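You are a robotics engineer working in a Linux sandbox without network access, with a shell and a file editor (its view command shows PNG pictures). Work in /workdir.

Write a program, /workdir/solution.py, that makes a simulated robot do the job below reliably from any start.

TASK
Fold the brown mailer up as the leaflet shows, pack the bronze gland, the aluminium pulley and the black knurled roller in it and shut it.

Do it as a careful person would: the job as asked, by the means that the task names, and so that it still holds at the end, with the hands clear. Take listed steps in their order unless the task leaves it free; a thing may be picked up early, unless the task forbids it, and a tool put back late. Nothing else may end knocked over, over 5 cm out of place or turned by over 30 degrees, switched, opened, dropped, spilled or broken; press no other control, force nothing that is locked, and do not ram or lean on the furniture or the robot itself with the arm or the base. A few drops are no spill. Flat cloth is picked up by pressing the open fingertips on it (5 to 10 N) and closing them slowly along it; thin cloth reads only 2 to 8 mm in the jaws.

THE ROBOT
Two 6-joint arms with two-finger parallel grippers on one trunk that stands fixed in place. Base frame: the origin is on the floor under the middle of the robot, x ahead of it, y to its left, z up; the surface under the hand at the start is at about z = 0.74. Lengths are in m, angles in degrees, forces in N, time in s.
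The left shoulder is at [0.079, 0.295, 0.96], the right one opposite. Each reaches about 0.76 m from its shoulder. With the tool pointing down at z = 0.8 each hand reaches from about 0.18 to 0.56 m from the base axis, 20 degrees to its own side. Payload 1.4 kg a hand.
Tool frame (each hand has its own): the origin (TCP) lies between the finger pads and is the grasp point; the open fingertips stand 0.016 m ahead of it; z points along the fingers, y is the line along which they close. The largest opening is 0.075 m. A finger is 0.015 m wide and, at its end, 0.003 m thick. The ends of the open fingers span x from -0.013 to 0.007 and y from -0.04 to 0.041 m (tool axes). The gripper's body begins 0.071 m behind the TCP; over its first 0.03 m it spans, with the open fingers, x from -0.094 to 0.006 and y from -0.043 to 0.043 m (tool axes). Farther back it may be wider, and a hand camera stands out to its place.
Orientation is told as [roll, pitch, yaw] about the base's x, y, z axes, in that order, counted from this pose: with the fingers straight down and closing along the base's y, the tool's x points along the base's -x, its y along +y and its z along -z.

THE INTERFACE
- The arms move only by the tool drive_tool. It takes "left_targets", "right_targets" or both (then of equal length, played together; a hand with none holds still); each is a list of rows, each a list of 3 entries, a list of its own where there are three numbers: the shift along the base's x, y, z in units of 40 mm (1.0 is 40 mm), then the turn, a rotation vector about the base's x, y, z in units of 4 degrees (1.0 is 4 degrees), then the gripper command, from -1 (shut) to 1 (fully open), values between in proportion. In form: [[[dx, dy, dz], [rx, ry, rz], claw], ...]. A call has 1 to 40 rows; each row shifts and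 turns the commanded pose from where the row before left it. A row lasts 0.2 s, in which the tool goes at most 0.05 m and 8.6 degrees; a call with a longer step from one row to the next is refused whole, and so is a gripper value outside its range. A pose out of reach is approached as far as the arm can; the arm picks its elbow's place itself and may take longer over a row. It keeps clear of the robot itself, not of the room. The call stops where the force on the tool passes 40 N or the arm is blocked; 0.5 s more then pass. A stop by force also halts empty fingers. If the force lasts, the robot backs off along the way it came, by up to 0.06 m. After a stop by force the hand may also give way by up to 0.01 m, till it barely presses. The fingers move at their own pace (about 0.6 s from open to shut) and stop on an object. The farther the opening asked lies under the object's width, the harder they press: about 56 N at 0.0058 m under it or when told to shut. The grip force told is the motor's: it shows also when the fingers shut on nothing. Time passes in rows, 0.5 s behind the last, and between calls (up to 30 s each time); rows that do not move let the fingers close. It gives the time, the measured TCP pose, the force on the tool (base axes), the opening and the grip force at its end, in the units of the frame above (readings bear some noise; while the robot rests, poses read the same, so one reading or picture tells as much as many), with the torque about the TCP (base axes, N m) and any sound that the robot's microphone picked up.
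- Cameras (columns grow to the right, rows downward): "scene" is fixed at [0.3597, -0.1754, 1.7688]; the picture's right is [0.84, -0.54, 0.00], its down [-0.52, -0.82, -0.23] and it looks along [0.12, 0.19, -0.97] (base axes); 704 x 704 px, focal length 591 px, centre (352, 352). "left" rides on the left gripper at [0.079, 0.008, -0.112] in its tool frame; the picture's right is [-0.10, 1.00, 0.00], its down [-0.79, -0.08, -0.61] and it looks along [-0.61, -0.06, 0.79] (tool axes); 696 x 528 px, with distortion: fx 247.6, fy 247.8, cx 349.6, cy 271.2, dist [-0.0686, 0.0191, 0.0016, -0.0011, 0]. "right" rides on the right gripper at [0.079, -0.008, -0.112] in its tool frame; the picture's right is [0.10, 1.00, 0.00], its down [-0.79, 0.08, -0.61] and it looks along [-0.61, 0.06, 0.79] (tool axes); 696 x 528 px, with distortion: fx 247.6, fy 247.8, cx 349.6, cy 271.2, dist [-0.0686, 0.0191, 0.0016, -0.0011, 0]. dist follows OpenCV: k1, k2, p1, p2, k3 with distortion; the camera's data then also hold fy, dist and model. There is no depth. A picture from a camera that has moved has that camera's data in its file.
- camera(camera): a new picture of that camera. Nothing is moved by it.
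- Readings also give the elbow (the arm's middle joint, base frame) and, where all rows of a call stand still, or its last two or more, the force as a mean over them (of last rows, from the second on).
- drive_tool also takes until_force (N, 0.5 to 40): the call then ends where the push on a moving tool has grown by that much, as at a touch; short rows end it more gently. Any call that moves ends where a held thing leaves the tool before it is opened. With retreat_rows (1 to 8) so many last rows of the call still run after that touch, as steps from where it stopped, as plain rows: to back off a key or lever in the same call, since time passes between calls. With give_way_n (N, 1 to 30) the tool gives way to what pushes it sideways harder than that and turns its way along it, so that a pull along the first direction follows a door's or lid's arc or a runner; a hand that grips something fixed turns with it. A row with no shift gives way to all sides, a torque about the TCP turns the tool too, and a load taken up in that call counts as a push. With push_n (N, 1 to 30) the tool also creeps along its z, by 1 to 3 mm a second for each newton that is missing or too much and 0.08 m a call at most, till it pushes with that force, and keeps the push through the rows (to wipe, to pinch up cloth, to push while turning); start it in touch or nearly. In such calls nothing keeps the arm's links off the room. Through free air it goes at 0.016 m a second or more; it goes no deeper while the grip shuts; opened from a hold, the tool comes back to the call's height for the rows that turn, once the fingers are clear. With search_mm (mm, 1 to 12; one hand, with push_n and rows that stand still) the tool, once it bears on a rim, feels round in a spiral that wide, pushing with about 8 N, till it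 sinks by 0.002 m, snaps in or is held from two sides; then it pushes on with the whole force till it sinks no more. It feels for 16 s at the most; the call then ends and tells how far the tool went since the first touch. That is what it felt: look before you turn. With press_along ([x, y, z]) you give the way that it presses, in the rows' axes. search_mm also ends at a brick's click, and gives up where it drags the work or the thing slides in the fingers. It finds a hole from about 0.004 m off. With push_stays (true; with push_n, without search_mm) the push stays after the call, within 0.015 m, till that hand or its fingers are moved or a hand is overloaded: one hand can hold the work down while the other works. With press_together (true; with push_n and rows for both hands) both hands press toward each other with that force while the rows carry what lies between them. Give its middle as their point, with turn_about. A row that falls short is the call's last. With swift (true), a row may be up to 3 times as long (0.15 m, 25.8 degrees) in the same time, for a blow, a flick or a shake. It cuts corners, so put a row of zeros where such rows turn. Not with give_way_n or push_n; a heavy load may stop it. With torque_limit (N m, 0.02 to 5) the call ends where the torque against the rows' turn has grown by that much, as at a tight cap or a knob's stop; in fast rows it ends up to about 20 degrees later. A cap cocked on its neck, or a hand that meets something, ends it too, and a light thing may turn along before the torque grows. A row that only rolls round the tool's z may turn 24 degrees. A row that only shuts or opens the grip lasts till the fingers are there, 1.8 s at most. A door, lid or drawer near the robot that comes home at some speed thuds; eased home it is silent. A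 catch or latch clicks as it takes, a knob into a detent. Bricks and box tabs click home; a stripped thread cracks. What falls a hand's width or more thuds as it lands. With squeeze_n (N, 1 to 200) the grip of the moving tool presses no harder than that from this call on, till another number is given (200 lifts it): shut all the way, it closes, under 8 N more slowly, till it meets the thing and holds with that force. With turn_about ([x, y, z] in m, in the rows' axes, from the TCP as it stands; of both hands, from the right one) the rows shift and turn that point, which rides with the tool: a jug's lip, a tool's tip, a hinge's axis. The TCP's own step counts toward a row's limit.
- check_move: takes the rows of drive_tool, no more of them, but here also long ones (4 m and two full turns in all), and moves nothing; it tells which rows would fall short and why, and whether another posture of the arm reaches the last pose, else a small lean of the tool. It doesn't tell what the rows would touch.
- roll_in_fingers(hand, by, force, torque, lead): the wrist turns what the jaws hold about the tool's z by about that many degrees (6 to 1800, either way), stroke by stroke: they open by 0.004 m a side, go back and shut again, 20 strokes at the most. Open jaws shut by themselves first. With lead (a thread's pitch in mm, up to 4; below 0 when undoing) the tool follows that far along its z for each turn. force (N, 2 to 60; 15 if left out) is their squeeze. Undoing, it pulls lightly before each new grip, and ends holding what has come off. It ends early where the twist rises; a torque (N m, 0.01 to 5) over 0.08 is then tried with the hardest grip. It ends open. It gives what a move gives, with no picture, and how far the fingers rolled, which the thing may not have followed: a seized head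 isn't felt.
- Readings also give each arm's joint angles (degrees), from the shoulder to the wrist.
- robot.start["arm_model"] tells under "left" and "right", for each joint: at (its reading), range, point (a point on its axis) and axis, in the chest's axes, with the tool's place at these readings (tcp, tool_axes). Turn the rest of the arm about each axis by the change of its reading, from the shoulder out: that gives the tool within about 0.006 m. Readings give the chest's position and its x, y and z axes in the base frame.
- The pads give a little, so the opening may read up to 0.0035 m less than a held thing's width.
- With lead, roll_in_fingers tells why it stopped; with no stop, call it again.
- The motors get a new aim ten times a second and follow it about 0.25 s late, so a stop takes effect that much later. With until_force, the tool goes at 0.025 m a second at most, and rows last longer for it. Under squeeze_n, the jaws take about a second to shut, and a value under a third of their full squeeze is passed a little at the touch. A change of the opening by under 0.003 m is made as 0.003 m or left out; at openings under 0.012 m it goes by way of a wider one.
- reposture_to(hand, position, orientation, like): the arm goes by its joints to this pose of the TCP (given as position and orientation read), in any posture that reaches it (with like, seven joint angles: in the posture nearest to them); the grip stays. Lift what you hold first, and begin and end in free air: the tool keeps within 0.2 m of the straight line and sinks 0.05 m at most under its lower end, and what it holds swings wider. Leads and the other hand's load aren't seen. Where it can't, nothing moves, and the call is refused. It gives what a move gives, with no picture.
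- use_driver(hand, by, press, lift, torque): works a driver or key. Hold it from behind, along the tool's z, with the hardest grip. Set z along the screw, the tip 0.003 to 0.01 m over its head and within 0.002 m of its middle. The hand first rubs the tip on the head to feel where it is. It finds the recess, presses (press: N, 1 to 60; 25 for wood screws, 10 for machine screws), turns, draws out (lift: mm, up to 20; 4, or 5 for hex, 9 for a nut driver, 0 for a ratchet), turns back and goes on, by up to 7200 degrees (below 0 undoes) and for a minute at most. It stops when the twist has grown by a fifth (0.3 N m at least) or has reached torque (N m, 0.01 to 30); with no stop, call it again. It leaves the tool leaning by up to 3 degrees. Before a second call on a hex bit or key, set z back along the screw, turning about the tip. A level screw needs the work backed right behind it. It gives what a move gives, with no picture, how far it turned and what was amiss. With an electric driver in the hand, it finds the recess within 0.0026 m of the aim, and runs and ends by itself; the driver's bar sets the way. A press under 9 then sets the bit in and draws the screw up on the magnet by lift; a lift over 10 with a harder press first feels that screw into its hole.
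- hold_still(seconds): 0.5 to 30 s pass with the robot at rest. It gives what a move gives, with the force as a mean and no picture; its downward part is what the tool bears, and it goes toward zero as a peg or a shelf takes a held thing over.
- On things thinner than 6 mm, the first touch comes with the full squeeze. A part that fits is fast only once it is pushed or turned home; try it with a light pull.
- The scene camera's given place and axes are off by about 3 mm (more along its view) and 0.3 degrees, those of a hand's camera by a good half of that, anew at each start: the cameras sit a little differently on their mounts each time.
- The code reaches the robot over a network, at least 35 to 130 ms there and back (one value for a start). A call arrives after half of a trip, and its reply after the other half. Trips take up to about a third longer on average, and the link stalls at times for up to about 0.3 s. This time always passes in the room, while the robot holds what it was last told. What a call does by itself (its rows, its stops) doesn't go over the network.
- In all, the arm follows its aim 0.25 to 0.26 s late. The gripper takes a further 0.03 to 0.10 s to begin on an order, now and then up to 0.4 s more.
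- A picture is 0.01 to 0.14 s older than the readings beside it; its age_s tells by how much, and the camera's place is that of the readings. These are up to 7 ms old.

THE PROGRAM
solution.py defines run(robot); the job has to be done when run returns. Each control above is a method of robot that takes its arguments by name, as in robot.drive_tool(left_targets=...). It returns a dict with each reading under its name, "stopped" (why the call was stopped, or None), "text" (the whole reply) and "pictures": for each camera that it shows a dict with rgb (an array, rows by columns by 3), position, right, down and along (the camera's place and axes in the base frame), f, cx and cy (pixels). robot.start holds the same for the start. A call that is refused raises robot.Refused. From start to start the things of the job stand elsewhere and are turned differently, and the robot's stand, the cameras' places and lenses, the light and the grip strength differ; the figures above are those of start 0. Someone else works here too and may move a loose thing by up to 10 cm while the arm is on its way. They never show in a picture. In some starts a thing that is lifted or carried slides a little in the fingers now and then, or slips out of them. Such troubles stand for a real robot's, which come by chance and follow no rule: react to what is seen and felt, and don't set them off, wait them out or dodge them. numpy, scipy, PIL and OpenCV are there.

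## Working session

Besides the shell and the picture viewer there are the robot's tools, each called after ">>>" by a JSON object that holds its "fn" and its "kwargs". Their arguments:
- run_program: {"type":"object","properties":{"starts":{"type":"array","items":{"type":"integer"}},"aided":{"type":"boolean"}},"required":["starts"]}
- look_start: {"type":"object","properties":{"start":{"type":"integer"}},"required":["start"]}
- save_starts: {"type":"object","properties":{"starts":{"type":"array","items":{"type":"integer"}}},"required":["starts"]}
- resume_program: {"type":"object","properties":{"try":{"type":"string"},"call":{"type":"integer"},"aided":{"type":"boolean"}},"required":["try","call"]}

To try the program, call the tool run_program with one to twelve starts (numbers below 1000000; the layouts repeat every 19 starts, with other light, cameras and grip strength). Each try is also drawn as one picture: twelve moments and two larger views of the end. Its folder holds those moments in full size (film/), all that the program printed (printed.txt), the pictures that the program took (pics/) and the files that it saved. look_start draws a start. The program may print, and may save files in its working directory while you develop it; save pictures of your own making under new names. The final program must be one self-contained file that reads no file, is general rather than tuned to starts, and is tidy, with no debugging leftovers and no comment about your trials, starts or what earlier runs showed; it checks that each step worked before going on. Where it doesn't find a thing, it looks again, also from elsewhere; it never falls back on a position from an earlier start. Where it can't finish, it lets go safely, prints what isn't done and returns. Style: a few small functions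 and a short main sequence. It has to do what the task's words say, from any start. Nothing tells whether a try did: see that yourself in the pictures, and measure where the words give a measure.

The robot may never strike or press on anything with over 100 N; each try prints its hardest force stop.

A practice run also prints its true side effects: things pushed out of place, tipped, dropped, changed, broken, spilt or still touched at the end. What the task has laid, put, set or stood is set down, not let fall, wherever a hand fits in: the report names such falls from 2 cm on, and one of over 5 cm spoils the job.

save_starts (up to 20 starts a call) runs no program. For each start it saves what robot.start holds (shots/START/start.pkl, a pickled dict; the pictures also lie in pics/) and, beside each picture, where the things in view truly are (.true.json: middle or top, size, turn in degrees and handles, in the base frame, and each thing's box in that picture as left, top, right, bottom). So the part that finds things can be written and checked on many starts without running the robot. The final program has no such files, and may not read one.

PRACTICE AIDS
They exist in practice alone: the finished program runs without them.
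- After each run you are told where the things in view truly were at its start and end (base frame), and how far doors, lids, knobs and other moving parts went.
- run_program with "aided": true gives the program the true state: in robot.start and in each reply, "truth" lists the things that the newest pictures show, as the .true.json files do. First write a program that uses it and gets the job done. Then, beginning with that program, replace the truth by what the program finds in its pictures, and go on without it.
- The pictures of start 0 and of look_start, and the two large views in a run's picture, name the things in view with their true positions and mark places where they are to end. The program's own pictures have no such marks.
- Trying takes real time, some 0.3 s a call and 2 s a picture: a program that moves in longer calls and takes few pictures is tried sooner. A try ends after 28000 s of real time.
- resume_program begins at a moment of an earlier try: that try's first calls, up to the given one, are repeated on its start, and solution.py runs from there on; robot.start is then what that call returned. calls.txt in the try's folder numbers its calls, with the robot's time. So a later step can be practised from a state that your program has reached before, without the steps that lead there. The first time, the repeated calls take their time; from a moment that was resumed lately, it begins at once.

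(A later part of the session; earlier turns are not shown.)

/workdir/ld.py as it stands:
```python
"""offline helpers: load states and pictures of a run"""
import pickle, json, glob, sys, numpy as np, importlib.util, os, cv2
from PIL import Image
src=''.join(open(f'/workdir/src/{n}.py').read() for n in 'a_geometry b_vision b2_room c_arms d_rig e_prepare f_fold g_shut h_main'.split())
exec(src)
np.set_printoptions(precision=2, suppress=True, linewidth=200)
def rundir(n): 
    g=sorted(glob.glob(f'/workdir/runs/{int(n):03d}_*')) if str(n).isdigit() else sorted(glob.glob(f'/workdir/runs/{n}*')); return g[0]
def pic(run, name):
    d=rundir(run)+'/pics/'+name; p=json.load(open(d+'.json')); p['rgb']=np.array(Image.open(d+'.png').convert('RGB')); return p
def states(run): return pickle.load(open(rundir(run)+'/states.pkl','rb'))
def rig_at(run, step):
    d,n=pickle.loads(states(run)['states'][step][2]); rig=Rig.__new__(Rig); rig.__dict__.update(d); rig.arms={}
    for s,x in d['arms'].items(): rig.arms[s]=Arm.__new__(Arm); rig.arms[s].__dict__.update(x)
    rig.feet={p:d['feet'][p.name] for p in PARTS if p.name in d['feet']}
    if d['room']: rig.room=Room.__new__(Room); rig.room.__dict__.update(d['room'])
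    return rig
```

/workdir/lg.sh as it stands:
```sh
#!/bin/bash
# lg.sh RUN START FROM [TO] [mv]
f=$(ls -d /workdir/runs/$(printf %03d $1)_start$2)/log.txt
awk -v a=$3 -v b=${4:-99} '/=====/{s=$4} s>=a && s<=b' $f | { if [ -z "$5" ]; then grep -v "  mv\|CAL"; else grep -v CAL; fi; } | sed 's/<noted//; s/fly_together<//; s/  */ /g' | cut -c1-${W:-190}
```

```bash
cd /workdir; cat ev.py lk.py ed.py; ls -t /tmp/*.py | head -5; cat $(ls -t /tmp/*.py | head -2); cat rs.py
```

```text
"""ev.py RUN starts... : caches the looks of runs as (views, guess, spreads, result, truth)"""
exec(open('/workdir/lk.py').read())
def cases(run):
    Ls=looks(run); prev=None
    for i,L in enumerate(Ls):
        if prev is not None and L['t']>100:
            try: rig,L,V=views_of(run,i)
            except Exception as e: prev=L; continue
            a,k=L['args']; exp=(a[0] if a else k.get('expected')) or {}; doubt=a[1] if len(a)>1 else k.get('doubt',12); drift=k.get('drift',3)
            guess={**prev['mailer'],**{n:L['mailer'][n] for n in ('x','y','yaw')},**{n:L['mailer'][n] for n in rig.locked},**exp}
            for n in CREASES:
                if 'ear' in n and n not in exp and abs(L['mailer'][n]-prev['mailer'][n])>6: guess[n]=L['mailer'][n]
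            spreads={n:0.01 if n in rig.locked else doubt if n in exp else 2.0 for n in CREASES}; spreads.update(x=3,y=3,yaw=1.75)
            yield i,V,guess,spreads,L
        prev=L
def short(n): return {'front':'F','back':'B','lid':'Lid','flap':'Fl'}.get(n) or ''.join(w[0] for w in n.split())
"""offline re-look helpers: L = looks(run); views_of(run, i); show(views, mailer)"""
exec(open('/workdir/ld.py').read())
def looks(run): return states(run)['looks']
def views_of(run, i):
    st=states(run); L=st['looks'][i]; d=rundir(run)
    k=max(k for k,(n,t,_) in st['states'].items() if n<=L['n']); rig=rig_at(run,k)
    for s,x in pickle.loads(L['arms']).items(): rig.arms[s].__dict__.update(x)
    F=sorted((int(os.path.basename(f).split('_')[0]),os.path.basename(f)[:-4]) for f in glob.glob(d+'/pics/*.png') if '/000_' not in f)
    C=[int(l.split()[0]) for l in open(d+'/calls.txt') if 'camera' in l]; F=[(c,n) for c,(j,n) in zip(C[::-1],F[::-1])][::-1]
    out=[]
    for side in (None,)+tuple(L['args'][1].get('sides',SIDES)):
        cam=SIDES.get(side,'scene'); c=[n for j,n in F if n.endswith(cam) and j<=L['n']]
        p=pic(run,c[-1])
        class R:
            def camera(s,camera): return {'pictures':{camera:p}}
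        rig.robot=R(); rig.swaying=False; v=rig.view(side); v.rgb=p['rgb']; v.name=c[-1]; out.append(v)
    return rig,L,out
OFF={}
def show(views,mailer,scale=3,size=200,truth=None):
    ims=[]
    for v in views:
        c=v.project(place(frame_of(mailer),[(0,0,40)]))[0]; sz=size if v.lens is not None and np.any(v.lens) else size*0.8
        e=visible_edges(v,mailer); s=520/sz
        M=np.array([[s,0,260-s*c[0]],[0,s,260-s*c[1]]]); im=cv2.warpAffine(v.rgb,M,(520,520),flags=cv2.INTER_CUBIC)
        for p,o in zip(e.pixel,e.outer): cv2.circle(im,tuple(int(x) for x in M@np.r_[p,1]),1,(0,255,0) if o else (0,255,255),-1)
        cv2.putText(im,v.name,(3,15),0,0.5,(255,255,0)); ims.append(im)
    Image.fromarray(np.hstack(ims)).save('/workdir/v/a.png')
def sub(f,a,b,n=1):
    f='/workdir/src/'+f+'.py' if '/' not in f else f
    s=open(f).read(); assert s.count(a)==1 or (n==0 and s.count(a)),(f,s.count(a),a); open(f,'w').write(s.replace(a,b))
/tmp/t.py
/tmp/x.py
/tmp/sol.py
/tmp/a.py
/tmp/e1.py
exec(open('/workdir/ja.py').read())
print(LIM[LEFT].T)
def arc(angle,b=-14):
    point = (-55, 54 + interp(angle, (95, 125), (110, 56)), interp(angle, (95, 125), (-8, -3)))
    axes = lean(LEFT, interp(angle, (95, 130, 170), (62, 30, 20)), interp(angle, (75, 90), (b, 0)), interp(angle, (95, 135), (0, 80)), interp(angle, (45, 75, 90, 120, 170), (5, -4, -8, -25, -10)))
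    return Aim(on_panel("back", point, angle), axes, opening=0)
for x in (380,392,405):
    print(x,'beside',*ja(LEFT,Aim(arc(34).point + (-110, 0, 20), lean(LEFT, 62, swing=15)),x))
    for a in (34,50,66,82,100,110,120): print(x,a,*ja(LEFT,arc(a),x))
UNTIL, TRIES = 99, 2
"""rs.py RUN START STEP [UNTIL] [TRIES] -> /tmp/x.py with the state, builds, prints the call to resume from"""
import sys, pickle, base64, zlib, os
run, start, step = map(int, sys.argv[1:4]); until = int(sys.argv[4]) if len(sys.argv) > 4 else 99; tries = int(sys.argv[5]) if len(sys.argv) > 5 else 1
d = f'runs/{run:03d}_start{start}'; n, t, s = pickle.load(open(d+'/states.pkl', 'rb'))['states'][step]
open('/tmp/x.py', 'w').write(f"FROM, UNTIL, TRIES = {int(os.environ.get('FROM', step))}, {until}, {tries}\nPEEK = {os.environ.get('PEEK', '()')}\nSTATE = {base64.b64encode(zlib.compress(s))!r}\n")
os.system('./build.sh dev /tmp/x.py '+os.environ.get('X', '')); print(d[5:], 'call', n, 't', round(t))
```

```bash
cd /workdir; grep -l "gain\|mend" /tmp/*.py; cat /tmp/e1.py; W=200 ./lg.sh 92 0 9 11 | head -30;  W=200 ./lg.sh 92 7 9 11 mv | head -50
```

```text
/tmp/sol.py
from ed import sub
# stroke: lean follows reach
sub('e_prepare', '''        axes = turn("z", STATION["yaw"]) @ lean(side, 20, interp(reach[side][spot].max(), (400, 560), (0, 24)), 90)
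        paths[side] = [Aim(point, axes).pushing(0, 0, -press) for point in tracks[spot]]
''', '''        axes = [turn("z", STATION["yaw"]) @ lean(side, 20, back, 90) for back in interp(reach[side][spot], (400, 560), (0, 24))]
        paths[side] = [Aim(*aim).pushing(0, 0, -press) for aim in zip(tracks[spot], axes)]
''')
sub('e_prepare', '''            rig.move(side, grip.by(0, 0, 10), grip.pushing(0, 0, -1), frame=TABLE)
''', '''            rig.move(side, grip.pushing(0, 0, -1), pace=4, frame=TABLE)
''')
sub('e_prepare', '''    """Press on a part that lies too far off to be gripped, and drag it nearer."""
    foot = rig.feet[part]
    side, inward = side_of(foot), -np.append(unit(from_shoulder(side_of(foot), foot)), 0)
    top = Aim(foot + 13 * inward + up(17 - TABLE_Z), reaching(side, foot, 56), opening=0)
    rig.fly(side, top.by(0, 0, 40).by(*(20 * inward)), top.by(0, 0, 10), frame=TABLE)
    rig.move(side, top.pushing(0, 0, -4), top.by(*(85 * inward)).pushing(*(2 * inward - up(4))), frame=TABLE)
    rig.fly(side, top.by(*(85 * inward)).by(0, 0, 40), frame=TABLE)
    rig.feet[part] = foot + 80 * inward
''', '''    """Take a far part between the very ends of the fingers and drag it nearer."""
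    foot, side = rig.feet[part], side_of(rig.feet[part])
    outward = np.append(from_shoulder(side, foot), 0)
    grip = Aim(foot - up(TABLE_Z - 7) - unit(outward) * max(-3, length(outward) - 712), reaching(side, foot, 54))
    nearer = grip.by(*(-80 * unit(outward)))
    rig.move(side, nearer.by(0, 0, 12), grip, grip, pace=12, frame=TABLE)
    rig.jaws(side, 0, 25)
    rig.move(side, nearer, frame=TABLE)
    rig.jaws(side, FULL_OPENING)
    rig.feet[part] = foot - 80 * unit(outward)
''')
# constant spring-back
sub('f_fold', '''ELASTIC_ANGLE = 9.5
''', '''ELASTIC_ANGLE = 9.5
KEPT_SHARE = 0.63
''')
import re
s=open('src/f_fold.py').read()
a=s.index('def fold_front(rig):'); b=s.index('def ears(wall):')
s=s[:a]+'''def lift_flap(rig):
    """Bend the flap up a little, so that a finger will get under the lid."""
    side = working_side(rig)
    for _ in range(3):
        if rig.mailer["flap"] > 16:
            return
        rig.jaws(side, FULL_OPENING)
        pinch = pinch_up(rig, side, (0, 218), 1, 15, stages(0, 48, 7))
        rig.wait(DWELL / 2)
        end_pinch(rig, side, pinch, (0, -30, 45))
        rig.look({"flap": 22})
    raise Failed("the flap does not lift")


def fold_front(rig):
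    """Fold the front wall over so far that it will stay nearly upright."""
    holder = working_side(rig)
    pusher = -holder

    def arc(angle, radius=None):
        point = (55 * pusher, -54 - (radius or interp(angle, (20, 45, 130), (51, 52, 54))), interp(angle, (20, 50), (-9, -3)))
        axes = lean(pusher, interp(angle, (20, 60, 140), (58, 55, 25)), swing=interp(angle, (20, 90, 140), (95, 100, 115)))
        return Aim(on_panel("front", point, angle), axes)

    angle = rig.look()["front"]
    wedge = Aim(vec(55 * pusher, -135, 10), arc(0).axes)
    rig.fly(pusher, wedge.by(0, -55, 60).opened(0), wedge.by(0, -50, 15))
    if angle < 16:
        rig.jaws(holder, FULL_OPENING)
        pinch = pinch_up(rig, holder, (22 * holder, -47), -1, 14, (6, 12, 17, 22))
        require(rig.look({"front": 20}, 6)["front"] > 12, "the front wall did not lift")
        rig.move(pusher, wedge, arc(17), arc(23), pace=15)
        end_pinch(rig, holder, pinch, (0, 25, 35))
        angle = 23
    else:
        rig.move(pusher, wedge.by(0, 0, 0.3 * angle), arc(angle - 8), pace=15)
    hold_down(rig, holder, Aim(vec(-15 * holder, 15, CARD), lean(holder, 0, -25, 90)), 20, 35)
    target = fold_for(83)
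    for _ in range(3):
        sweep(rig, pusher, arc, stages(angle, 138, 16), 5, 9)
        press_over(rig, pusher, arc, "front", target)
        rig.wait(DWELL)
        angle = 62
        rig.move(pusher, *map(arc, stages(138, angle, 20)), pace=25)
        rest = rig.look({"front": 83, **dict.fromkeys(ears("front"), -5)}, 15)["front"]
        require(rest > 50, "the finger slipped off the front wall")
        if rest > 76:
            break
        target = min(162, target + (83 - rest) / KEPT_SHARE)
    rig.fly(pusher, arc(angle, 90), Aim(vec(100 * pusher, -230, 130), lean(pusher, 30, swing=80)))
    back_away(rig, holder, 110)
    require(rig.look({"front": rest}, 4)["front"] > 66, "the front wall does not stay up")


'''+s[b:]
a=s.index('def fold_for('); b=s.index('def stages(')
s=s[:a]+'''def fold_for(rest):
    """How far a crease has to be folded to stay at an angle once it has sprung back."""
    return ELASTIC_ANGLE + rest / KEPT_SHARE


def rest_after(fold):
    return KEPT_SHARE * (fold - ELASTIC_ANGLE)


'''+s[b:]
s=s.replace('rest_after(rig, ','rest_after(').replace('rig.kept_share','KEPT_SHARE').replace('fold_for(rig, 48, 92)','fold_for(48)').replace('fold_for(rig, 98, 176)','fold_for(98)')
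a=s.index('    angle = rig.look()["back"]\n    if angle > 28'); b=s.index('    fold = fold_for(48)')
s=s[:a]+'''    angle = rig.look()["back"]
    if angle > 28:
        return
    under = arc(angle - 4) if angle > 9 else Aim(vec(-69, 268, 2), arc(0).axes).pushing(1, 0, -1.5)
    hold_down(rig, RIGHT, Aim(vec(55, -10, CARD), lean(RIGHT, 30, 8, 90)), 15)
    rig.fly(LEFT, Aim(vec(-200, 100, 110), under.axes, opening=0), Aim(under.point + (-45, 0, 25), under.axes))
    rig.move(LEFT, under.by(-45, 0, 0), under, under, under.by(0, -4, 28).pushing(0, 0, 1), arc(max(angle, 18)), pace=8)
    require(rig.look({"back": 18, "lid": 4}, 6, drift=6)["back"] > 8, "the finger did not get under the flap")
'''+s[b:]
s=s.replace('stages(15, fold, 15)','stages(20, fold, 15)')
a=s.index('    start, target = min(rig.look()["back"], 90) - 10'); b=s.index('    rig.wait(DWELL + 4)')
s=s[:a]+'''    start = min(rig.look()["back"], 90) - 10
    hold_down(rig, RIGHT, Aim(vec(185, 0, CARD), lean(RIGHT, 35)), 20)
    rig.move(LEFT, beside(start), *map(arc, [start, *stages(start, 100, 16), 110, 120, 130, 138]), pace=20)
    target = press_over(rig, LEFT, arc, "back", fold_for(93))
'''+s[b:]
open('src/f_fold.py','w').write(s)
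s=open('src/g_shut.py').read()
s=s.replace('rest_after(rig, ','rest_after(').replace('rig.kept_share','KEPT_SHARE').replace('fold_for(rig, 75, 140)','fold_for(75)')
open('src/g_shut.py','w').write(s)
sub('d_rig','self.kept_share, self.locked, self.clicks, self.swaying = None, set(), 0, False','self.locked, self.clicks, self.swaying = set(), 0, False')
sub('h_main','''    ("fold the front wall", fold_front),
''','''    ("lift the flap", lift_flap),
    ("fold the front wall", fold_front),
''')
sub('z_dev',"log('=====', i, name, 'k', rig.kept_share)","log('=====', i, name)")
sub('z_dev',"print('k', rig.kept_share and round(rig.kept_share, 2), 't', round(_S['t']))","print('t', round(_S['t']))")
sub('a_geometry' ,'"""Fold','"""Fold')
[198 t288] ===== 9 turn the mailer back 
[202 t297] jaws l 0 -> 2.5 18.1 
[205 t302] jaws l 36 -> 35.6 0.0 
[211 t308] LOOK carry [397.8 1.8 -88.4] [-6.2 0.8 0.6] sh0.90 F=76 B=43 Fl=16 
[211 t308] ===== 10 fold the back wall 
[214 t308] LOOK fold_back [397.9 2. -88.4] [-6.1 1. 0.6] sh0.89 F=76 B=42 Fl=16 
[232 t353] LOOK fold_back [396.8 1.6 -88.5] [-7.2 1.6 0.5] sh0.73 F=77 B=97 Fl=18 lbe=-35(-37) lw=-4 rbe=-37 
[232 t353] ===== 11 fold the left ears 
[238 t364] jaws r 0 -> 0.0 17.5 
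[238 t364] FAILED the fingers missed the front wall 
[238 t364] EXC the fingers missed the front wall 
[240 t366] jaws l 0 -> 0.0 43.0 
[243 t370] jaws r 0 -> 0.0 17.4 
[249 t377] LOOK attempt<run [389.8 -0.5 -87.4] [-7.2 1.5 0.6] sh0.88 F=62 B=93 Fl=17 lt=5(1) li=-3(1) lbe=-35(-37) lw=-5 rbe=-38 
[255 t390] jaws r 0 -> 0.0 17.6 
[255 t390] FAILED the fingers missed the front wall 
[255 t390] EXC the fingers missed the front wall 
[257 t392] jaws l 0 -> 0.0 42.9 
[260 t396] jaws r 0 -> 0.0 18.2 
[262 t402] END 
[182 t260] ===== 9 turn the mailer back 
[183 t263] mv fly l [-25. -61.4 82.8] e[-2. -0.4 0. ] 
[184 t264] mv fly l [-25. -61.4 42.8] e[0. 0.3 0.2] 
[185 t267] jaws l 0 -> 2.7 15.7 
[186 t270] mv move<carry l [-54.6 -50.3 39.7] e[ 0.3 4.7 -2.2] 
[187 t271] mv move<let_go_upward l [-30.3 -57. 37.5] e[-0.5 1.4 -0.3] 
[188 t272] jaws l 36 -> 35.5 0.0 
[189 t274] mv fly l [-30.3 -57. 107.5] e[-2.9 -1.5 -7. ] 
[190 t277] mv stand_by l [-235. -20. 160.] e[-2.9 0.6 -3.4] r [235. -20. 160.] e[ 0.6 0.5 -1.6] 
[194 t278] LOOK carry [397.5 4.7 -89.2] [-3.5 -6.3 -0.2] sh0.91 F=78 B=42 Fl=18 
[194 t278] ===== 10 fold the back wall 
[197 t278] LOOK fold_back [397.5 4.8 -89.2] [-3.5 -6.2 -0.2] sh0.91 F=78 B=42 Fl=18 
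[198 t282] mv fly r [185. 0. 7.] e[1.3 1. 1.5] 
[199 t284] mv move<hold_down r [185. 0. 3.] e[ 6.4 -1. -4.1] F[ 0. 0. -20.] a[ 0. -1.6 0.4] 
[200 t288] !! : row 17 (row 17: the arm can't take that pose from this posture; short by 0.007 m and 1.0 degrees) 
[201 t289] !! : row 1 (row 1: the arm can't take that pose from this posture; short by 0.002 m and 3.0 degrees) 
[201 t289] mv move<fold_back l [-55. 14.4 41.2] e[ -9.8 134. 11.2] 
[202 t290] mv move<press_over l [-55. 14.4 41.2] e[-17.5 121.3 1.6] F[ 0. -1.2 -5. ] a[-73.8 -11.5 84.8] 
[203 t291] !! stopped in row 3 (left hand): the force on the tool passed its limit at 40 N (the readings are from after the stop); the commanded pose is now the measured one 
[203 t291] STOP ('left_position', [0.5445, 0.1001, 0.7832]) ('left_ft_force', [-4.4, 0.0, 1.5]) ('left_opening', 0.0) ('left_joint angles', [4.9, 80.2, 0.0, 43.4, 48.9, 29.5, 36.8]) ('right_position',
[203 t291] FAILED stopped in row 3 (left hand): the force on the tool passed its limit at 40 N (the readings are from after the stop); the commanded pose is now the measured one 
[203 t291] EXC stopped in row 3 (left hand): the force on the tool passed its limit at 40 N (the readings are from after the stop); the commanded pose is now the measured one 
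[204 t292] mv move<let_go l [-72. 138.2 36.1] e[-0.1 8.8 6.1] 
[205 t293] jaws l 0 -> 0.0 0.1 
[206 t295] !! : row 8 (row 8: the arm can't take that pose from this posture; short by 0.015 m and 0.0 degrees) 
[206 t295] mv fly l [-133.1 137.8 154. ] e[ 5.4 2.2 -27.2] 
[207 t296] mv move<let_go r [189.1 -1.9 3.7] e[ 0.3 -0. 0.5] 
[208 t297] jaws r 0 -> 0.0 44.3 
[209 t300] mv fly r [228.6 -1.4 177.8] e[-2.5 -1.7 -2.1] 
[210 t303] !! stopped in row 6 (left hand): the arm was blocked; the commanded pose is now the measured one 
[210 t303] STOP ('left_position', [0.3792, 0.245, 0.9221]) ('left_ft_force', [-1.7, -0.5, -1.1]) ('left_opening', 0.0) ('left_joint angles', [-5.6, 12.2, 0.0, 108.9, 48.6, 57.4, -6.1]) ('right_positio
[210 t303] FAILED stopped in row 6 (left hand): the arm was blocked; the commanded pose is now the measured one 
[214 t304] LOOK attempt<run [392.2 4.5 -87.3] [-2.8 -6.5 -0.3] sh0.88 F=78 B=50 Fl=17 rt=3(-0) 
[217 t304] LOOK fold_back [390.9 5. -87.3] [-4.1 -6. -0.3] sh0.90 F=78 B=50 Fl=18 rt=3(-0) 
[218 t310] mv fly r [185. 0. 7.] e[6.8 4.4 2.4] 
[219 t312] mv move<hold_down r [185. 0. 3.] e[ 8.5 0.9 -4.2] F[ 0. 0. -20.] a[ 0.6 -1.9 0.4] 
[220 t320] mv move<fold_back l [-55. 14.4 41.2] e[ 3.4 23.6 21.7] 
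[221 t321] mv move<press_over l [-55. 14.4 41.2] e[-1.1 14.1 5.5] F[ 0. -1.2 -5. ] a[ 1.8 -0.1 -0. ] 
[222 t322] mv move<press_over l [-55. 23.9 48.8] e[ -6.5 -0.1 -10.4] F[ 0. -2.5 -10. ] a[ 0.1 2.2 -0.8] 
[223 t324] mv move<press_over l [-55. 16.3 43.1] e[-6.5 2.7 -7.9] F[ 0. -3.8 -15. ] a[-1. 0.9 0.2] 
[224 t325] mv move<press_over l [-55. 11.7 38.3] e[-8.2 2.8 -7.1] F[ 0. -5. -20.] a[-0.5 1.3 -0.5] 
[225 t326] mv move<press_over l [-55. 7.5 32.8] e[-8.8 4.1 -4.7] F[ 0. -6.2 -25. ] a[-0.1 1.6 -0.2] 
[226 t327] mv move<press_over l [-55. 5. 28.8] e[-9.5 5.1 -2.9] F[ 0. -7. -28.1] a[ 0.4 1.5 -0. ] 
[227 t329] mv move<press_over l [-55. 5. 28.8] e[-8.1 6. -2.6] F[ 0. -5. -20.8] a[ 0.5 1.4 -0. ] 
[229 t346] mv fly l [-165. 88.4 126.3] e[-0.9 7.9 3.4] 
[230 t348] mv fly r [231.5 0.5 57.6] e[-4.7 -6.3 -2.8] 
[231 t350] mv stand_by l [-235. -20. 160.] e[-4.5 2.8 1.3] r [235. -20. 160.] e[-0.9 -1.8 -2.6] 
[235 t351] LOOK fold_back [390.4 4.4 -87.4] [-4.6 -6.6 -0.4] sh0.88 F=71 B=92 Fl=19 lbe=-24 rbe=-23 
[235 t351] ===== 11 fold the left ears 
[236 t356] mv fly r [ 40. -62.7 82.6] e[-2.8 -1.8 2.5] 
```

```bash
cd /workdir; grep -h -i "short by" runs/092_start*/calls.txt runs/08*/calls.txt | head -5 | cut -c1-400; grep -rh "out of reach" runs/0*/log.txt runs/0*/printed.txt 2>/dev/null | cut -c1-330 | head -8; grep -h "!!" runs/092_start*/log.txt | grep -v "click\|stopped in" | cut -c1-200 | head -20; grep -h "held thing left" runs/09*/log.txt | grep '!!' | cut -c1-200 | head
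```

```text
 t=42 l [-159.   -78.4    0.1] F[-6.   0.9 10.4] o0 r [59.8  1.3  1.8] F[ 2.3 -3.2 21.4] o0 left hand out of reach, approached as far as the arm can: row 10 (row 10: the arm would meet the robot's body; short by 0.004 m and 0.0 degrees)
- r [ 77.3 -58.8  85.6] F[ 0.2 -0.7  2. ] o0 right hand out of reach, approached as far as the arm can: row 13 (row 13: the arm would meet the robot's body; short by 0.007 m and 0.0 degrees)
a=105 l [-107.6   30.5   50. ] F[-0.2  1.6  1.2] o0 left hand out of reach, approached as far as the arm can: row 6 (row 6: joint 4 at its end (1 is at the shoulder); short by 0.004 m and 2.0 degrees)
- l [-164.5  -16.5   82.1] F[-0.6  0.7 -1.4] o0 left hand out of reach, approached as far as the arm can: row 6 (row 6: joint 3, 6 at its end (1 is at the shoulder); short by 0.019 m and 0.0 degrees)
- l [-348.4   47.5  248.3] F[ 1.3 -2.6 -1.2] o0 r [ 81.3  86.8 200.8] F[ 1.5 -1.9 -0.6] o0 right hand out of reach, approached as far as the arm can: row 6 (row 6: joint 4 at its end (1 is at the shoulder); short by 0.012 m and 1.0 degrees)
- r [ 92.9 238.6  76.7] F[ 0.6 -1.2 -0.3] o0 right hand out of reach, approached as far as the arm can: row 26 (row 26: the arm can't take that pose from this posture; short by 0.006 m and 0.0 degrees) stops so far: 1
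- r [ 93.6 237.1  71.4] F[-1.4  1.7 -1.1] o0 right hand out of reach, approached as far as the arm can: row 2 (row 2: the arm can't take that pose from this posture; short by 0.005 m and 0.0 degrees) stops so far: 1
- r [ 98.1 236.8  83. ] F[-1.1  0.4 -0.6] o0 right hand out of reach, approached as far as the arm can: row 2 (row 2: the arm can't take that pose from this posture; short by 0.012 m and 1.0 degrees) stops so far: 1
[58 t76]   !! : row 15 (row 15: the arm is stretched; short by 0.007 m and 0.0 degrees) 
[549 t793]   !! : row 5 (row 5: joint 6 at its end (1 is at the shoulder); short by 0.007 m and 0.0 degrees) 
[552 t797]   !! : row 6 (row 6: joint 6 at its end (1 is at the shoulder); short by 0.01 m and 0.0 degrees) 
[254 t343]   !! : row 4 (row 4: joint 4 at its end (1 is at the shoulder); short by 0.012 m and 0.0 degrees) 
[200 t288]   !! : row 17 (row 17: the arm can't take that pose from this posture; short by 0.007 m and 1.0 degrees) 
[201 t289]   !! : row 1 (row 1: the arm can't take that pose from this posture; short by 0.002 m and 3.0 degrees) 
[206 t295]   !! : row 8 (row 8: the arm can't take that pose from this posture; short by 0.015 m and 0.0 degrees) 
[538 t770]   !! : row 14 (row 14: the arm would meet the other arm; short by 0.006 m and 1.0 degrees) 
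[542 t772]   !! : row 1 (row 1: the arm would meet the other arm; short by 0.011 m and 1.0 degrees) 
[544 t775]   !! : row 3 (row 3: the arm would meet the other arm; short by 0.011 m and 0.0 degrees) 
[546 t780]   !! : row 9 (row 9: the arm would meet the other arm; short by 0.012 m and 0.0 degrees) 
[547 t781]   !! : row 1 (row 1: the arm would meet the other arm; short by 0.01 m and 0.0 degrees) 
[550 t786]   !! : row 4 (row 4: the arm would meet the other arm; short by 0.01 m and 0.0 degrees) 
[531 t742]   !! : row 14 (row 14: the arm would meet the other arm; short by 0.024 m and 4.0 degrees) 
[535 t744]   !! : row 1 (row 1: the arm would meet the other arm; short by 0.023 m and 4.0 degrees) 
[539 t747]   !! : row 1 (row 1: the arm would meet the other arm; short by 0.012 m and 1.0 degrees) 
[541 t754]   !! : row 3 (row 3: the arm would meet the other arm; short by 0.011 m and 0.0 degrees) 
[542 t755]   !! : row 1 (row 1: the arm would meet the other arm; short by 0.019 m and 2.0 degrees) 
[543 t756]   !! : row 1 (row 1: the arm would meet the other arm; short by 0.024 m and 0.0 degrees) 
[546 t760]   !! : row 1 (row 1: the arm would meet the other arm; short by 0.018 m and 3.0 degrees) 
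[576 t574]   !! stopped in row 3 (left hand): the held thing left the tool; the commanded pose is now the measured one 
[436 t599]   !! stopped in row 3 (left hand): the held thing left the tool; the commanded pose is now the measured one 
[61 t76]   !! stopped in row 1 (left hand): the held thing left the tool; the commanded pose is now the measured one 
[380 t544]   !! stopped in row 2 (right hand): the held thing left the tool; the commanded pose is now the measured one 
[422 t603]   !! stopped in row 3 (left hand): the held thing left the tool; the commanded pose is now the measured one 
[547 t761]   !! stopped in row 3 (right hand): the held thing left the tool; the commanded pose is now the measured one 
```

```bash
cd /workdir; for s in 1 5 7; do W=200 ./lg.sh 92 $s 15 17 mv | head -42; done
```

```text
[435 t616] ===== 15 pack the bronze gland 
[436 t618] mv fly l [336.8 428.8 86.5] e[ 0.5 -0.2 2.7] 
[439 t620] PARTS see_again<pick_up bronz [364. 442.] e[-1. 5.] alumi [458. 439.] e[2. 1.] 
[440 t623] !! stopped in row 9 (left hand): the force on the tool passed its limit at 40 N (the readings are from after the stop); the commanded pose is now the measured one 
[440 t623] STOP ('left_position', [0.3496, 0.4368, 0.7605]) ('left_ft_force', [0.2, -2.3, 2.4]) ('left_opening', 0.0749) ('left_joint angles', [-24.7, 19.5, 0.0, 146.3, -18.8, 91.0, -0.4]) ('right_pos
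[440 t623] FAILED stopped in row 9 (left hand): the force on the tool passed its limit at 40 N (the readings are from after the stop); the commanded pose is now the measured one 
[440 t623] EXC stopped in row 9 (left hand): the force on the tool passed its limit at 40 N (the readings are from after the stop); the commanded pose is now the measured one 
[441 t624] mv move<let_go l [-448. -48.1 4.8] e[ 0.6 -0.8 0.3] 
[442 t625] jaws l 75.0 -> 74.9 0.1 
[443 t628] mv fly l [-431.8 -81.3 179.5] e[ 2.5 -2.6 -2.4] 
[444 t628] mv move<let_go r [225. -24.8 160.9] e[-2.4 -1. 0.3] 
[445 t630] jaws r 75.0 -> 74.9 0.0 
[446 t632] mv fly r [260.1 -40.4 264.5] e[-4.8 -2.8 -2.1] 
[447 t634] mv stand_by l [-235. -20. 160.] e[-2.7 -1.3 2. ] r [235. -20. 160.] e[1.3 0.8 4.2] 
[451 t635] LOOK attempt<run [399.5 -8. -90.8] [-0.5 1. 0.2] sh0.90 F=89 B=90 Fl=23(18) lw=-5 rt=80(89) ri=99(90) 
[452 t639] mv fly l [337.8 429.8 86.5] e[-0. 1. 4.2] 
[455 t641] PARTS see_again<pick_up bronz [364. 442.] e[-1. 5.] alumi [458. 440.] e[2. 2.] 
[456 t643] mv move<pick_up l [367. 443.4 2. ] e[-8.4 -3.4 2.1] F[ 0. 0. -1.5] a[-0.6 1.1 0. ] 
[457 t645] jaws l 0 -> 52.5 56.0 
[458 t646] mv move<pick_up l [367. 443.4 32. ] e[-9.1 -4.3 -4.8] 
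[459 t648] mv move<pack l [-190. -20. 45.] e[-2.1 -6.9 -2.4] 
[460 t651] mv move<pack l [-20. 19. 50.] e[-0.3 -5.6 -2. ] 
[461 t653] mv move<pack l [-19.7 24.6 5. ] e[ 0. -2.4 6. ] 
[462 t655] jaws l 61 -> 60.6 0.6 
[463 t656] mv fly l [-20. 19. 33.] e[ 0.1 -0.5 -0.7] 
[464 t658] jaws l 0 -> 0.0 40.0 
[465 t661] mv move<pack l [-16. 17. 10.] e[ 2.2 -1.6 -0. ] F[-1. 0. 0.] a[0. 0.5 0. ] 
[466 t662] mv move<pack l [-10. 17. 30.] e[-0.8 -1.7 -2.2] 
[467 t664] mv fly l [ 0. -15. 125.] e[-2.1 -1.1 -2. ] 
[468 t666] mv stand_by l [-235. -20. 160.] e[1.3 0.1 5.1] 
[472 t668] LOOK pack [405.4 -5.1 -90.9] [-0.6 0.9 0.1] sh0.91 F=89 B=89 Fl=19 lw=-6 rt=80(89) ri=99(90) 
[475 t668] PARTS is_packed<pack bronz [431.1 32.5] e[1.1 1.5] 
[475 t668] ===== 16 pack the aluminium pulley 
[476 t671] mv fly l [430.8 430.4 86.5] e[ 0.5 -2.2 5.6] 
[479 t672] PARTS see_again<pick_up alumi [457. 443.] e[1. 5.] 
[480 t675] mv move<pick_up l [460.1 444.1 2. ] e[-9.5 -3.8 1.8] F[ 0. 0. -1.5] a[-0.5 1.4 0.1] 
[481 t676] jaws l 0 -> 48.4 56.2 
[482 t678] mv move<pick_up l [460.1 444.1 32. ] e[-3.5 -2.2 -6.1] 
[483 t680] mv move<pack l [-190. -20. 45.] e[-2.7 -3. -4.3] 
[484 t683] mv move<pack l [22. 19. 50.] e[-0.1 -3.3 3.1] 
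[485 t685] mv move<pack l [22.1 22.3 5. ] e[ 1.3 -2.7 6.4] 
[486 t686] jaws l 57 -> 57.5 0.1 
[423 t612] ===== 15 pack the bronze gland 
[424 t615] mv fly l [424.8 431.2 86.5] e[ 0.5 -0.8 2. ] 
[427 t617] PARTS see_again<pick_up bronz [452. 441.] e[-4. 1.] alumi [366. 438.] e[-3. -3.] 
[428 t620] mv move<pick_up l [455.1 442.1 2. ] e[-10.5 -3.6 3.1] F[ 0. 0. -1.5] a[-0.5 1.9 0. ] 
[429 t621] jaws l 0 -> 52.7 59.4 
[430 t622] mv move<pick_up l [455.1 442.1 32. ] e[-11.7 -4.2 -11.8] 
[431 t625] mv move<pack l [-190. -20. 45.] e[-3.2 -8.3 -7.2] 
[432 t628] mv move<pack l [-20. 19. 50.] e[-2.8 -4.9 -4. ] 
[433 t630] mv move<pack l [-17.2 23.9 5. ] e[ 1.8 -0.5 6.2] 
[434 t632] jaws l 61 -> 60.7 0.1 
[435 t633] mv fly l [-20. 19. 33.] e[ 0.3 0.8 -2.4] 
[436 t635] jaws l 0 -> 0.0 42.8 
[437 t638] mv move<pack l [-16. 17. 10.] e[4.4 0.3 1.2] F[-1. 0. 0.] a[ 0.5 -0.1 -0.2] 
[438 t639] mv move<pack l [-10. 17. 30.] e[-1.6 -1.5 -2.3] 
[439 t640] mv fly l [ 0. -15. 125.] e[-1.3 -0.7 -4.5] 
[440 t643] mv stand_by l [-235. -20. 160.] e[-0.3 -0.2 1.2] 
[444 t644] LOOK pack [415.9 4.5 -90.5] [-2.1 -4.5 0.5] sh0.91 F=89 B=90 Fl=19 lw=-7(-6) rt=80(89) ri=99(90) rw=-3(-1) 
[447 t644] PARTS is_packed<pack bronz [437.1 35.3] e[-3.9 -6.7] 
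[447 t644] ===== 16 pack the aluminium pulley 
[448 t648] mv fly l [339.7 426.1 86.5] e[ 2.2 -0.7 1.9] 
[451 t649] PARTS see_again<pick_up alumi [365. 442.] e[-4. 1.] 
[452 t652] mv move<pick_up l [368. 443.4 2. ] e[-9.7 -4.3 3.2] F[ 0. 0. -1.5] a[-0.5 1.4 0.1] 
[453 t653] jaws l 0 -> 48.7 59.7 
[454 t654] mv move<pick_up l [368. 443.4 32. ] e[-4.6 -0.9 -5. ] 
[455 t657] mv move<pack l [-190. -20. 45.] e[-2.7 -3.7 -0.8] 
[456 t660] mv move<pack l [22. 19. 50.] e[ 0.7 -3.2 -0.1] 
[457 t662] mv move<pack l [21.3 22.2 5. ] e[ 2.3 -0.3 7. ] 
[458 t663] jaws l 57 -> 56.7 0.0 
[459 t664] mv fly l [22. 19. 33.] e[-0.9 -1.5 -5.4] 
[460 t666] jaws l 0 -> 0.0 46.7 
[461 t669] mv move<pack l [17. 17. 10.] e[3.6 1.3 4.5] F[1. 0. 0.] a[ 0.4 -0.8 -0.1] 
[462 t670] mv move<pack l [11. 17. 30.] e[ 2.2 -0.5 -1.6] 
[463 t671] mv fly l [ 0. -15. 125.] e[-0.4 0.4 -2.9] 
[464 t674] mv stand_by l [-235. -20. 160.] e[2.3 0.1 0. ] 
[468 t675] LOOK pack [420.7 4.1 -90. ] [-1.3 -3.9 -0. ] sh0.91 F=89 B=90 Fl=19 lw=-8(-6) rt=80(89) ri=99(90) 
[471 t675] PARTS is_packed<pack alumi [449.7 -38.9] e[ 0.7 -3.9] bronz [441.7 39.1] e[-2.3 -5.9] 
[471 t675] ===== 17 pack the black knurled roller 
[472 t678] mv fly r [ 362.7 -440.5 60.8] e[4.4 0.6 3.7] 
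[475 t680] PARTS see_again<pick_up black [ 367. -443.] e[-5. -6.] 
[476 t682] mv move<pick_up r [ 368.7 -443.8 2. ] e[-4.8 2.8 0.5] F[ 0. 0. -1.5] a[0.3 0.8 0.3] 
[477 t684] jaws r 0 -> 41.2 60.0 
[478 t685] mv move<pick_up r [ 368.7 -443.8 32. ] e[-4.4 1.9 -5.7] 
[448 t652] ===== 15 pack the bronze gland 
[449 t655] mv fly l [337.8 429.8 86.5] e[ 1.1 -1.8 1.7] 
[452 t656] PARTS see_again<pick_up bronz [363. 441.] e[-9. -4.] alumi [463. 442.] e[-5. -6.] 
[453 t660] mv move<pick_up l [366. 442.4 2. ] e[-8.9 -3.5 1.3] F[ 0. 0. -1.5] a[-0.1 1.7 0.3] 
[454 t661] jaws l 0 -> 52.8 57.4 
[455 t662] mv move<pick_up l [366. 442.4 32. ] e[-8.9 -3.5 -7.3] 
[456 t665] mv move<pack l [-190. -20. 45.] e[-1.8 -6.3 -6.4] 
[457 t667] mv move<pack l [-20. 19. 50.] e[-2.4 -5.9 -1.8] 
[458 t669] mv move<pack l [-17.6 24.9 5. ] e[ 1.2 -1.8 4.3] 
[459 t671] jaws l 61 -> 60.8 0.0 
[460 t672] mv fly l [-20. 19. 33.] e[ 0.2 1. -3.3] 
[461 t674] jaws l 0 -> 0.0 40.7 
[462 t676] mv move<pack l [-16. 17. 10.] e[ 1.3 -0.8 -0.4] F[-1. 0. 0.] a[0.1 0. 0.3] 
[463 t678] mv move<pack l [-10. 17. 30.] e[-3.3 -2.7 -4.9] 
[464 t679] mv fly l [ 0. -15. 125.] e[-0.8 -0.6 -4.9] 
[465 t682] mv stand_by l [-235. -20. 160.] e[ 1.5 1.4 -2.3] 
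[469 t683] LOOK pack [413.2 2.9 -89.5] [-3.8 -7.1 0.5] sh0.92 F=89 B=89 Fl=18 rt=80(89) ri=99(90) 
[472 t683] PARTS is_packed<pack bronz [434.9 30.1] e[ -8.1 -11.9] 
[472 t683] ===== 16 pack the aluminium pulley 
[473 t687] mv fly l [433.9 435.2 86.5] e[ 1.4 -1.2 3.8] 
[476 t688] PARTS see_again<pick_up alumi [461. 445.] e[-7. -3.] 
[477 t691] mv move<pick_up l [464.1 446.1 2. ] e[-11.1 -3.3 1.9] F[ 0. 0. -1.5] a[-0.7 1.7 0.3] 
[478 t692] jaws l 0 -> 48.5 58.6 
[479 t694] mv move<pick_up l [464.1 446.1 32. ] e[-3.3 0.4 -4.9] 
[480 t696] mv move<pack l [-190. -20. 45.] e[ 1.6 -2.9 -4.2] 
[481 t699] mv move<pack l [22. 19. 50.] e[-0.8 -0.2 1.7] 
[482 t701] mv move<pack l [22.8 19.2 5. ] e[-0.2 -0.3 5.5] 
[483 t703] jaws l 57 -> 57.6 0.1 
[484 t704] mv fly l [22. 19. 33.] e[-0.8 -3.2 -4.8] 
[485 t706] jaws l 0 -> 0.0 44.8 
[486 t708] mv move<pack l [17. 17. 10.] e[2.7 2. 3.5] F[1. 0. 0.] a[ 0.7 -1.1 0.1] 
[487 t709] mv move<pack l [11. 17. 30.] e[ 1.9 -0.7 -4.4] 
[488 t711] mv fly l [ 0. -15. 125.] e[-2.5 -1.6 -4.4] 
[489 t713] mv stand_by l [-235. -20. 160.] e[-2.5 -3. 0.4] 
[493 t714] LOOK pack [417.5 2.5 -88.7] [-4.5 -7.5 0.3] sh0.92 F=89 B=89 Fl=19 rt=80(89) ri=99(90) 
[496 t714] PARTS is_packed<pack alumi [444.5 -41.9] e[-4.5 -7.9] bronz [440.8 35. ] e[ -5.2 -10. ] 
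[496 t714] ===== 17 pack the black knurled roller 
[497 t718] mv fly r [ 371.5 -423.8 60.8] e[ 2.7 -1.1 3.4] 
[500 t720] PARTS see_again<pick_up black [ 373. -427.] e[-8. -9.] 
[501 t722] mv move<pick_up r [ 374.7 -427.7 2. ] e[-5.1 1.7 -0.7] F[ 0. 0. -1.5] a[0.5 0.7 0.2] 
[502 t724] jaws r 0 -> 41.2 57.9 
[503 t725] mv move<pick_up r [ 374.7 -427.7 32. ] e[-6. 2. -6.9] 
```

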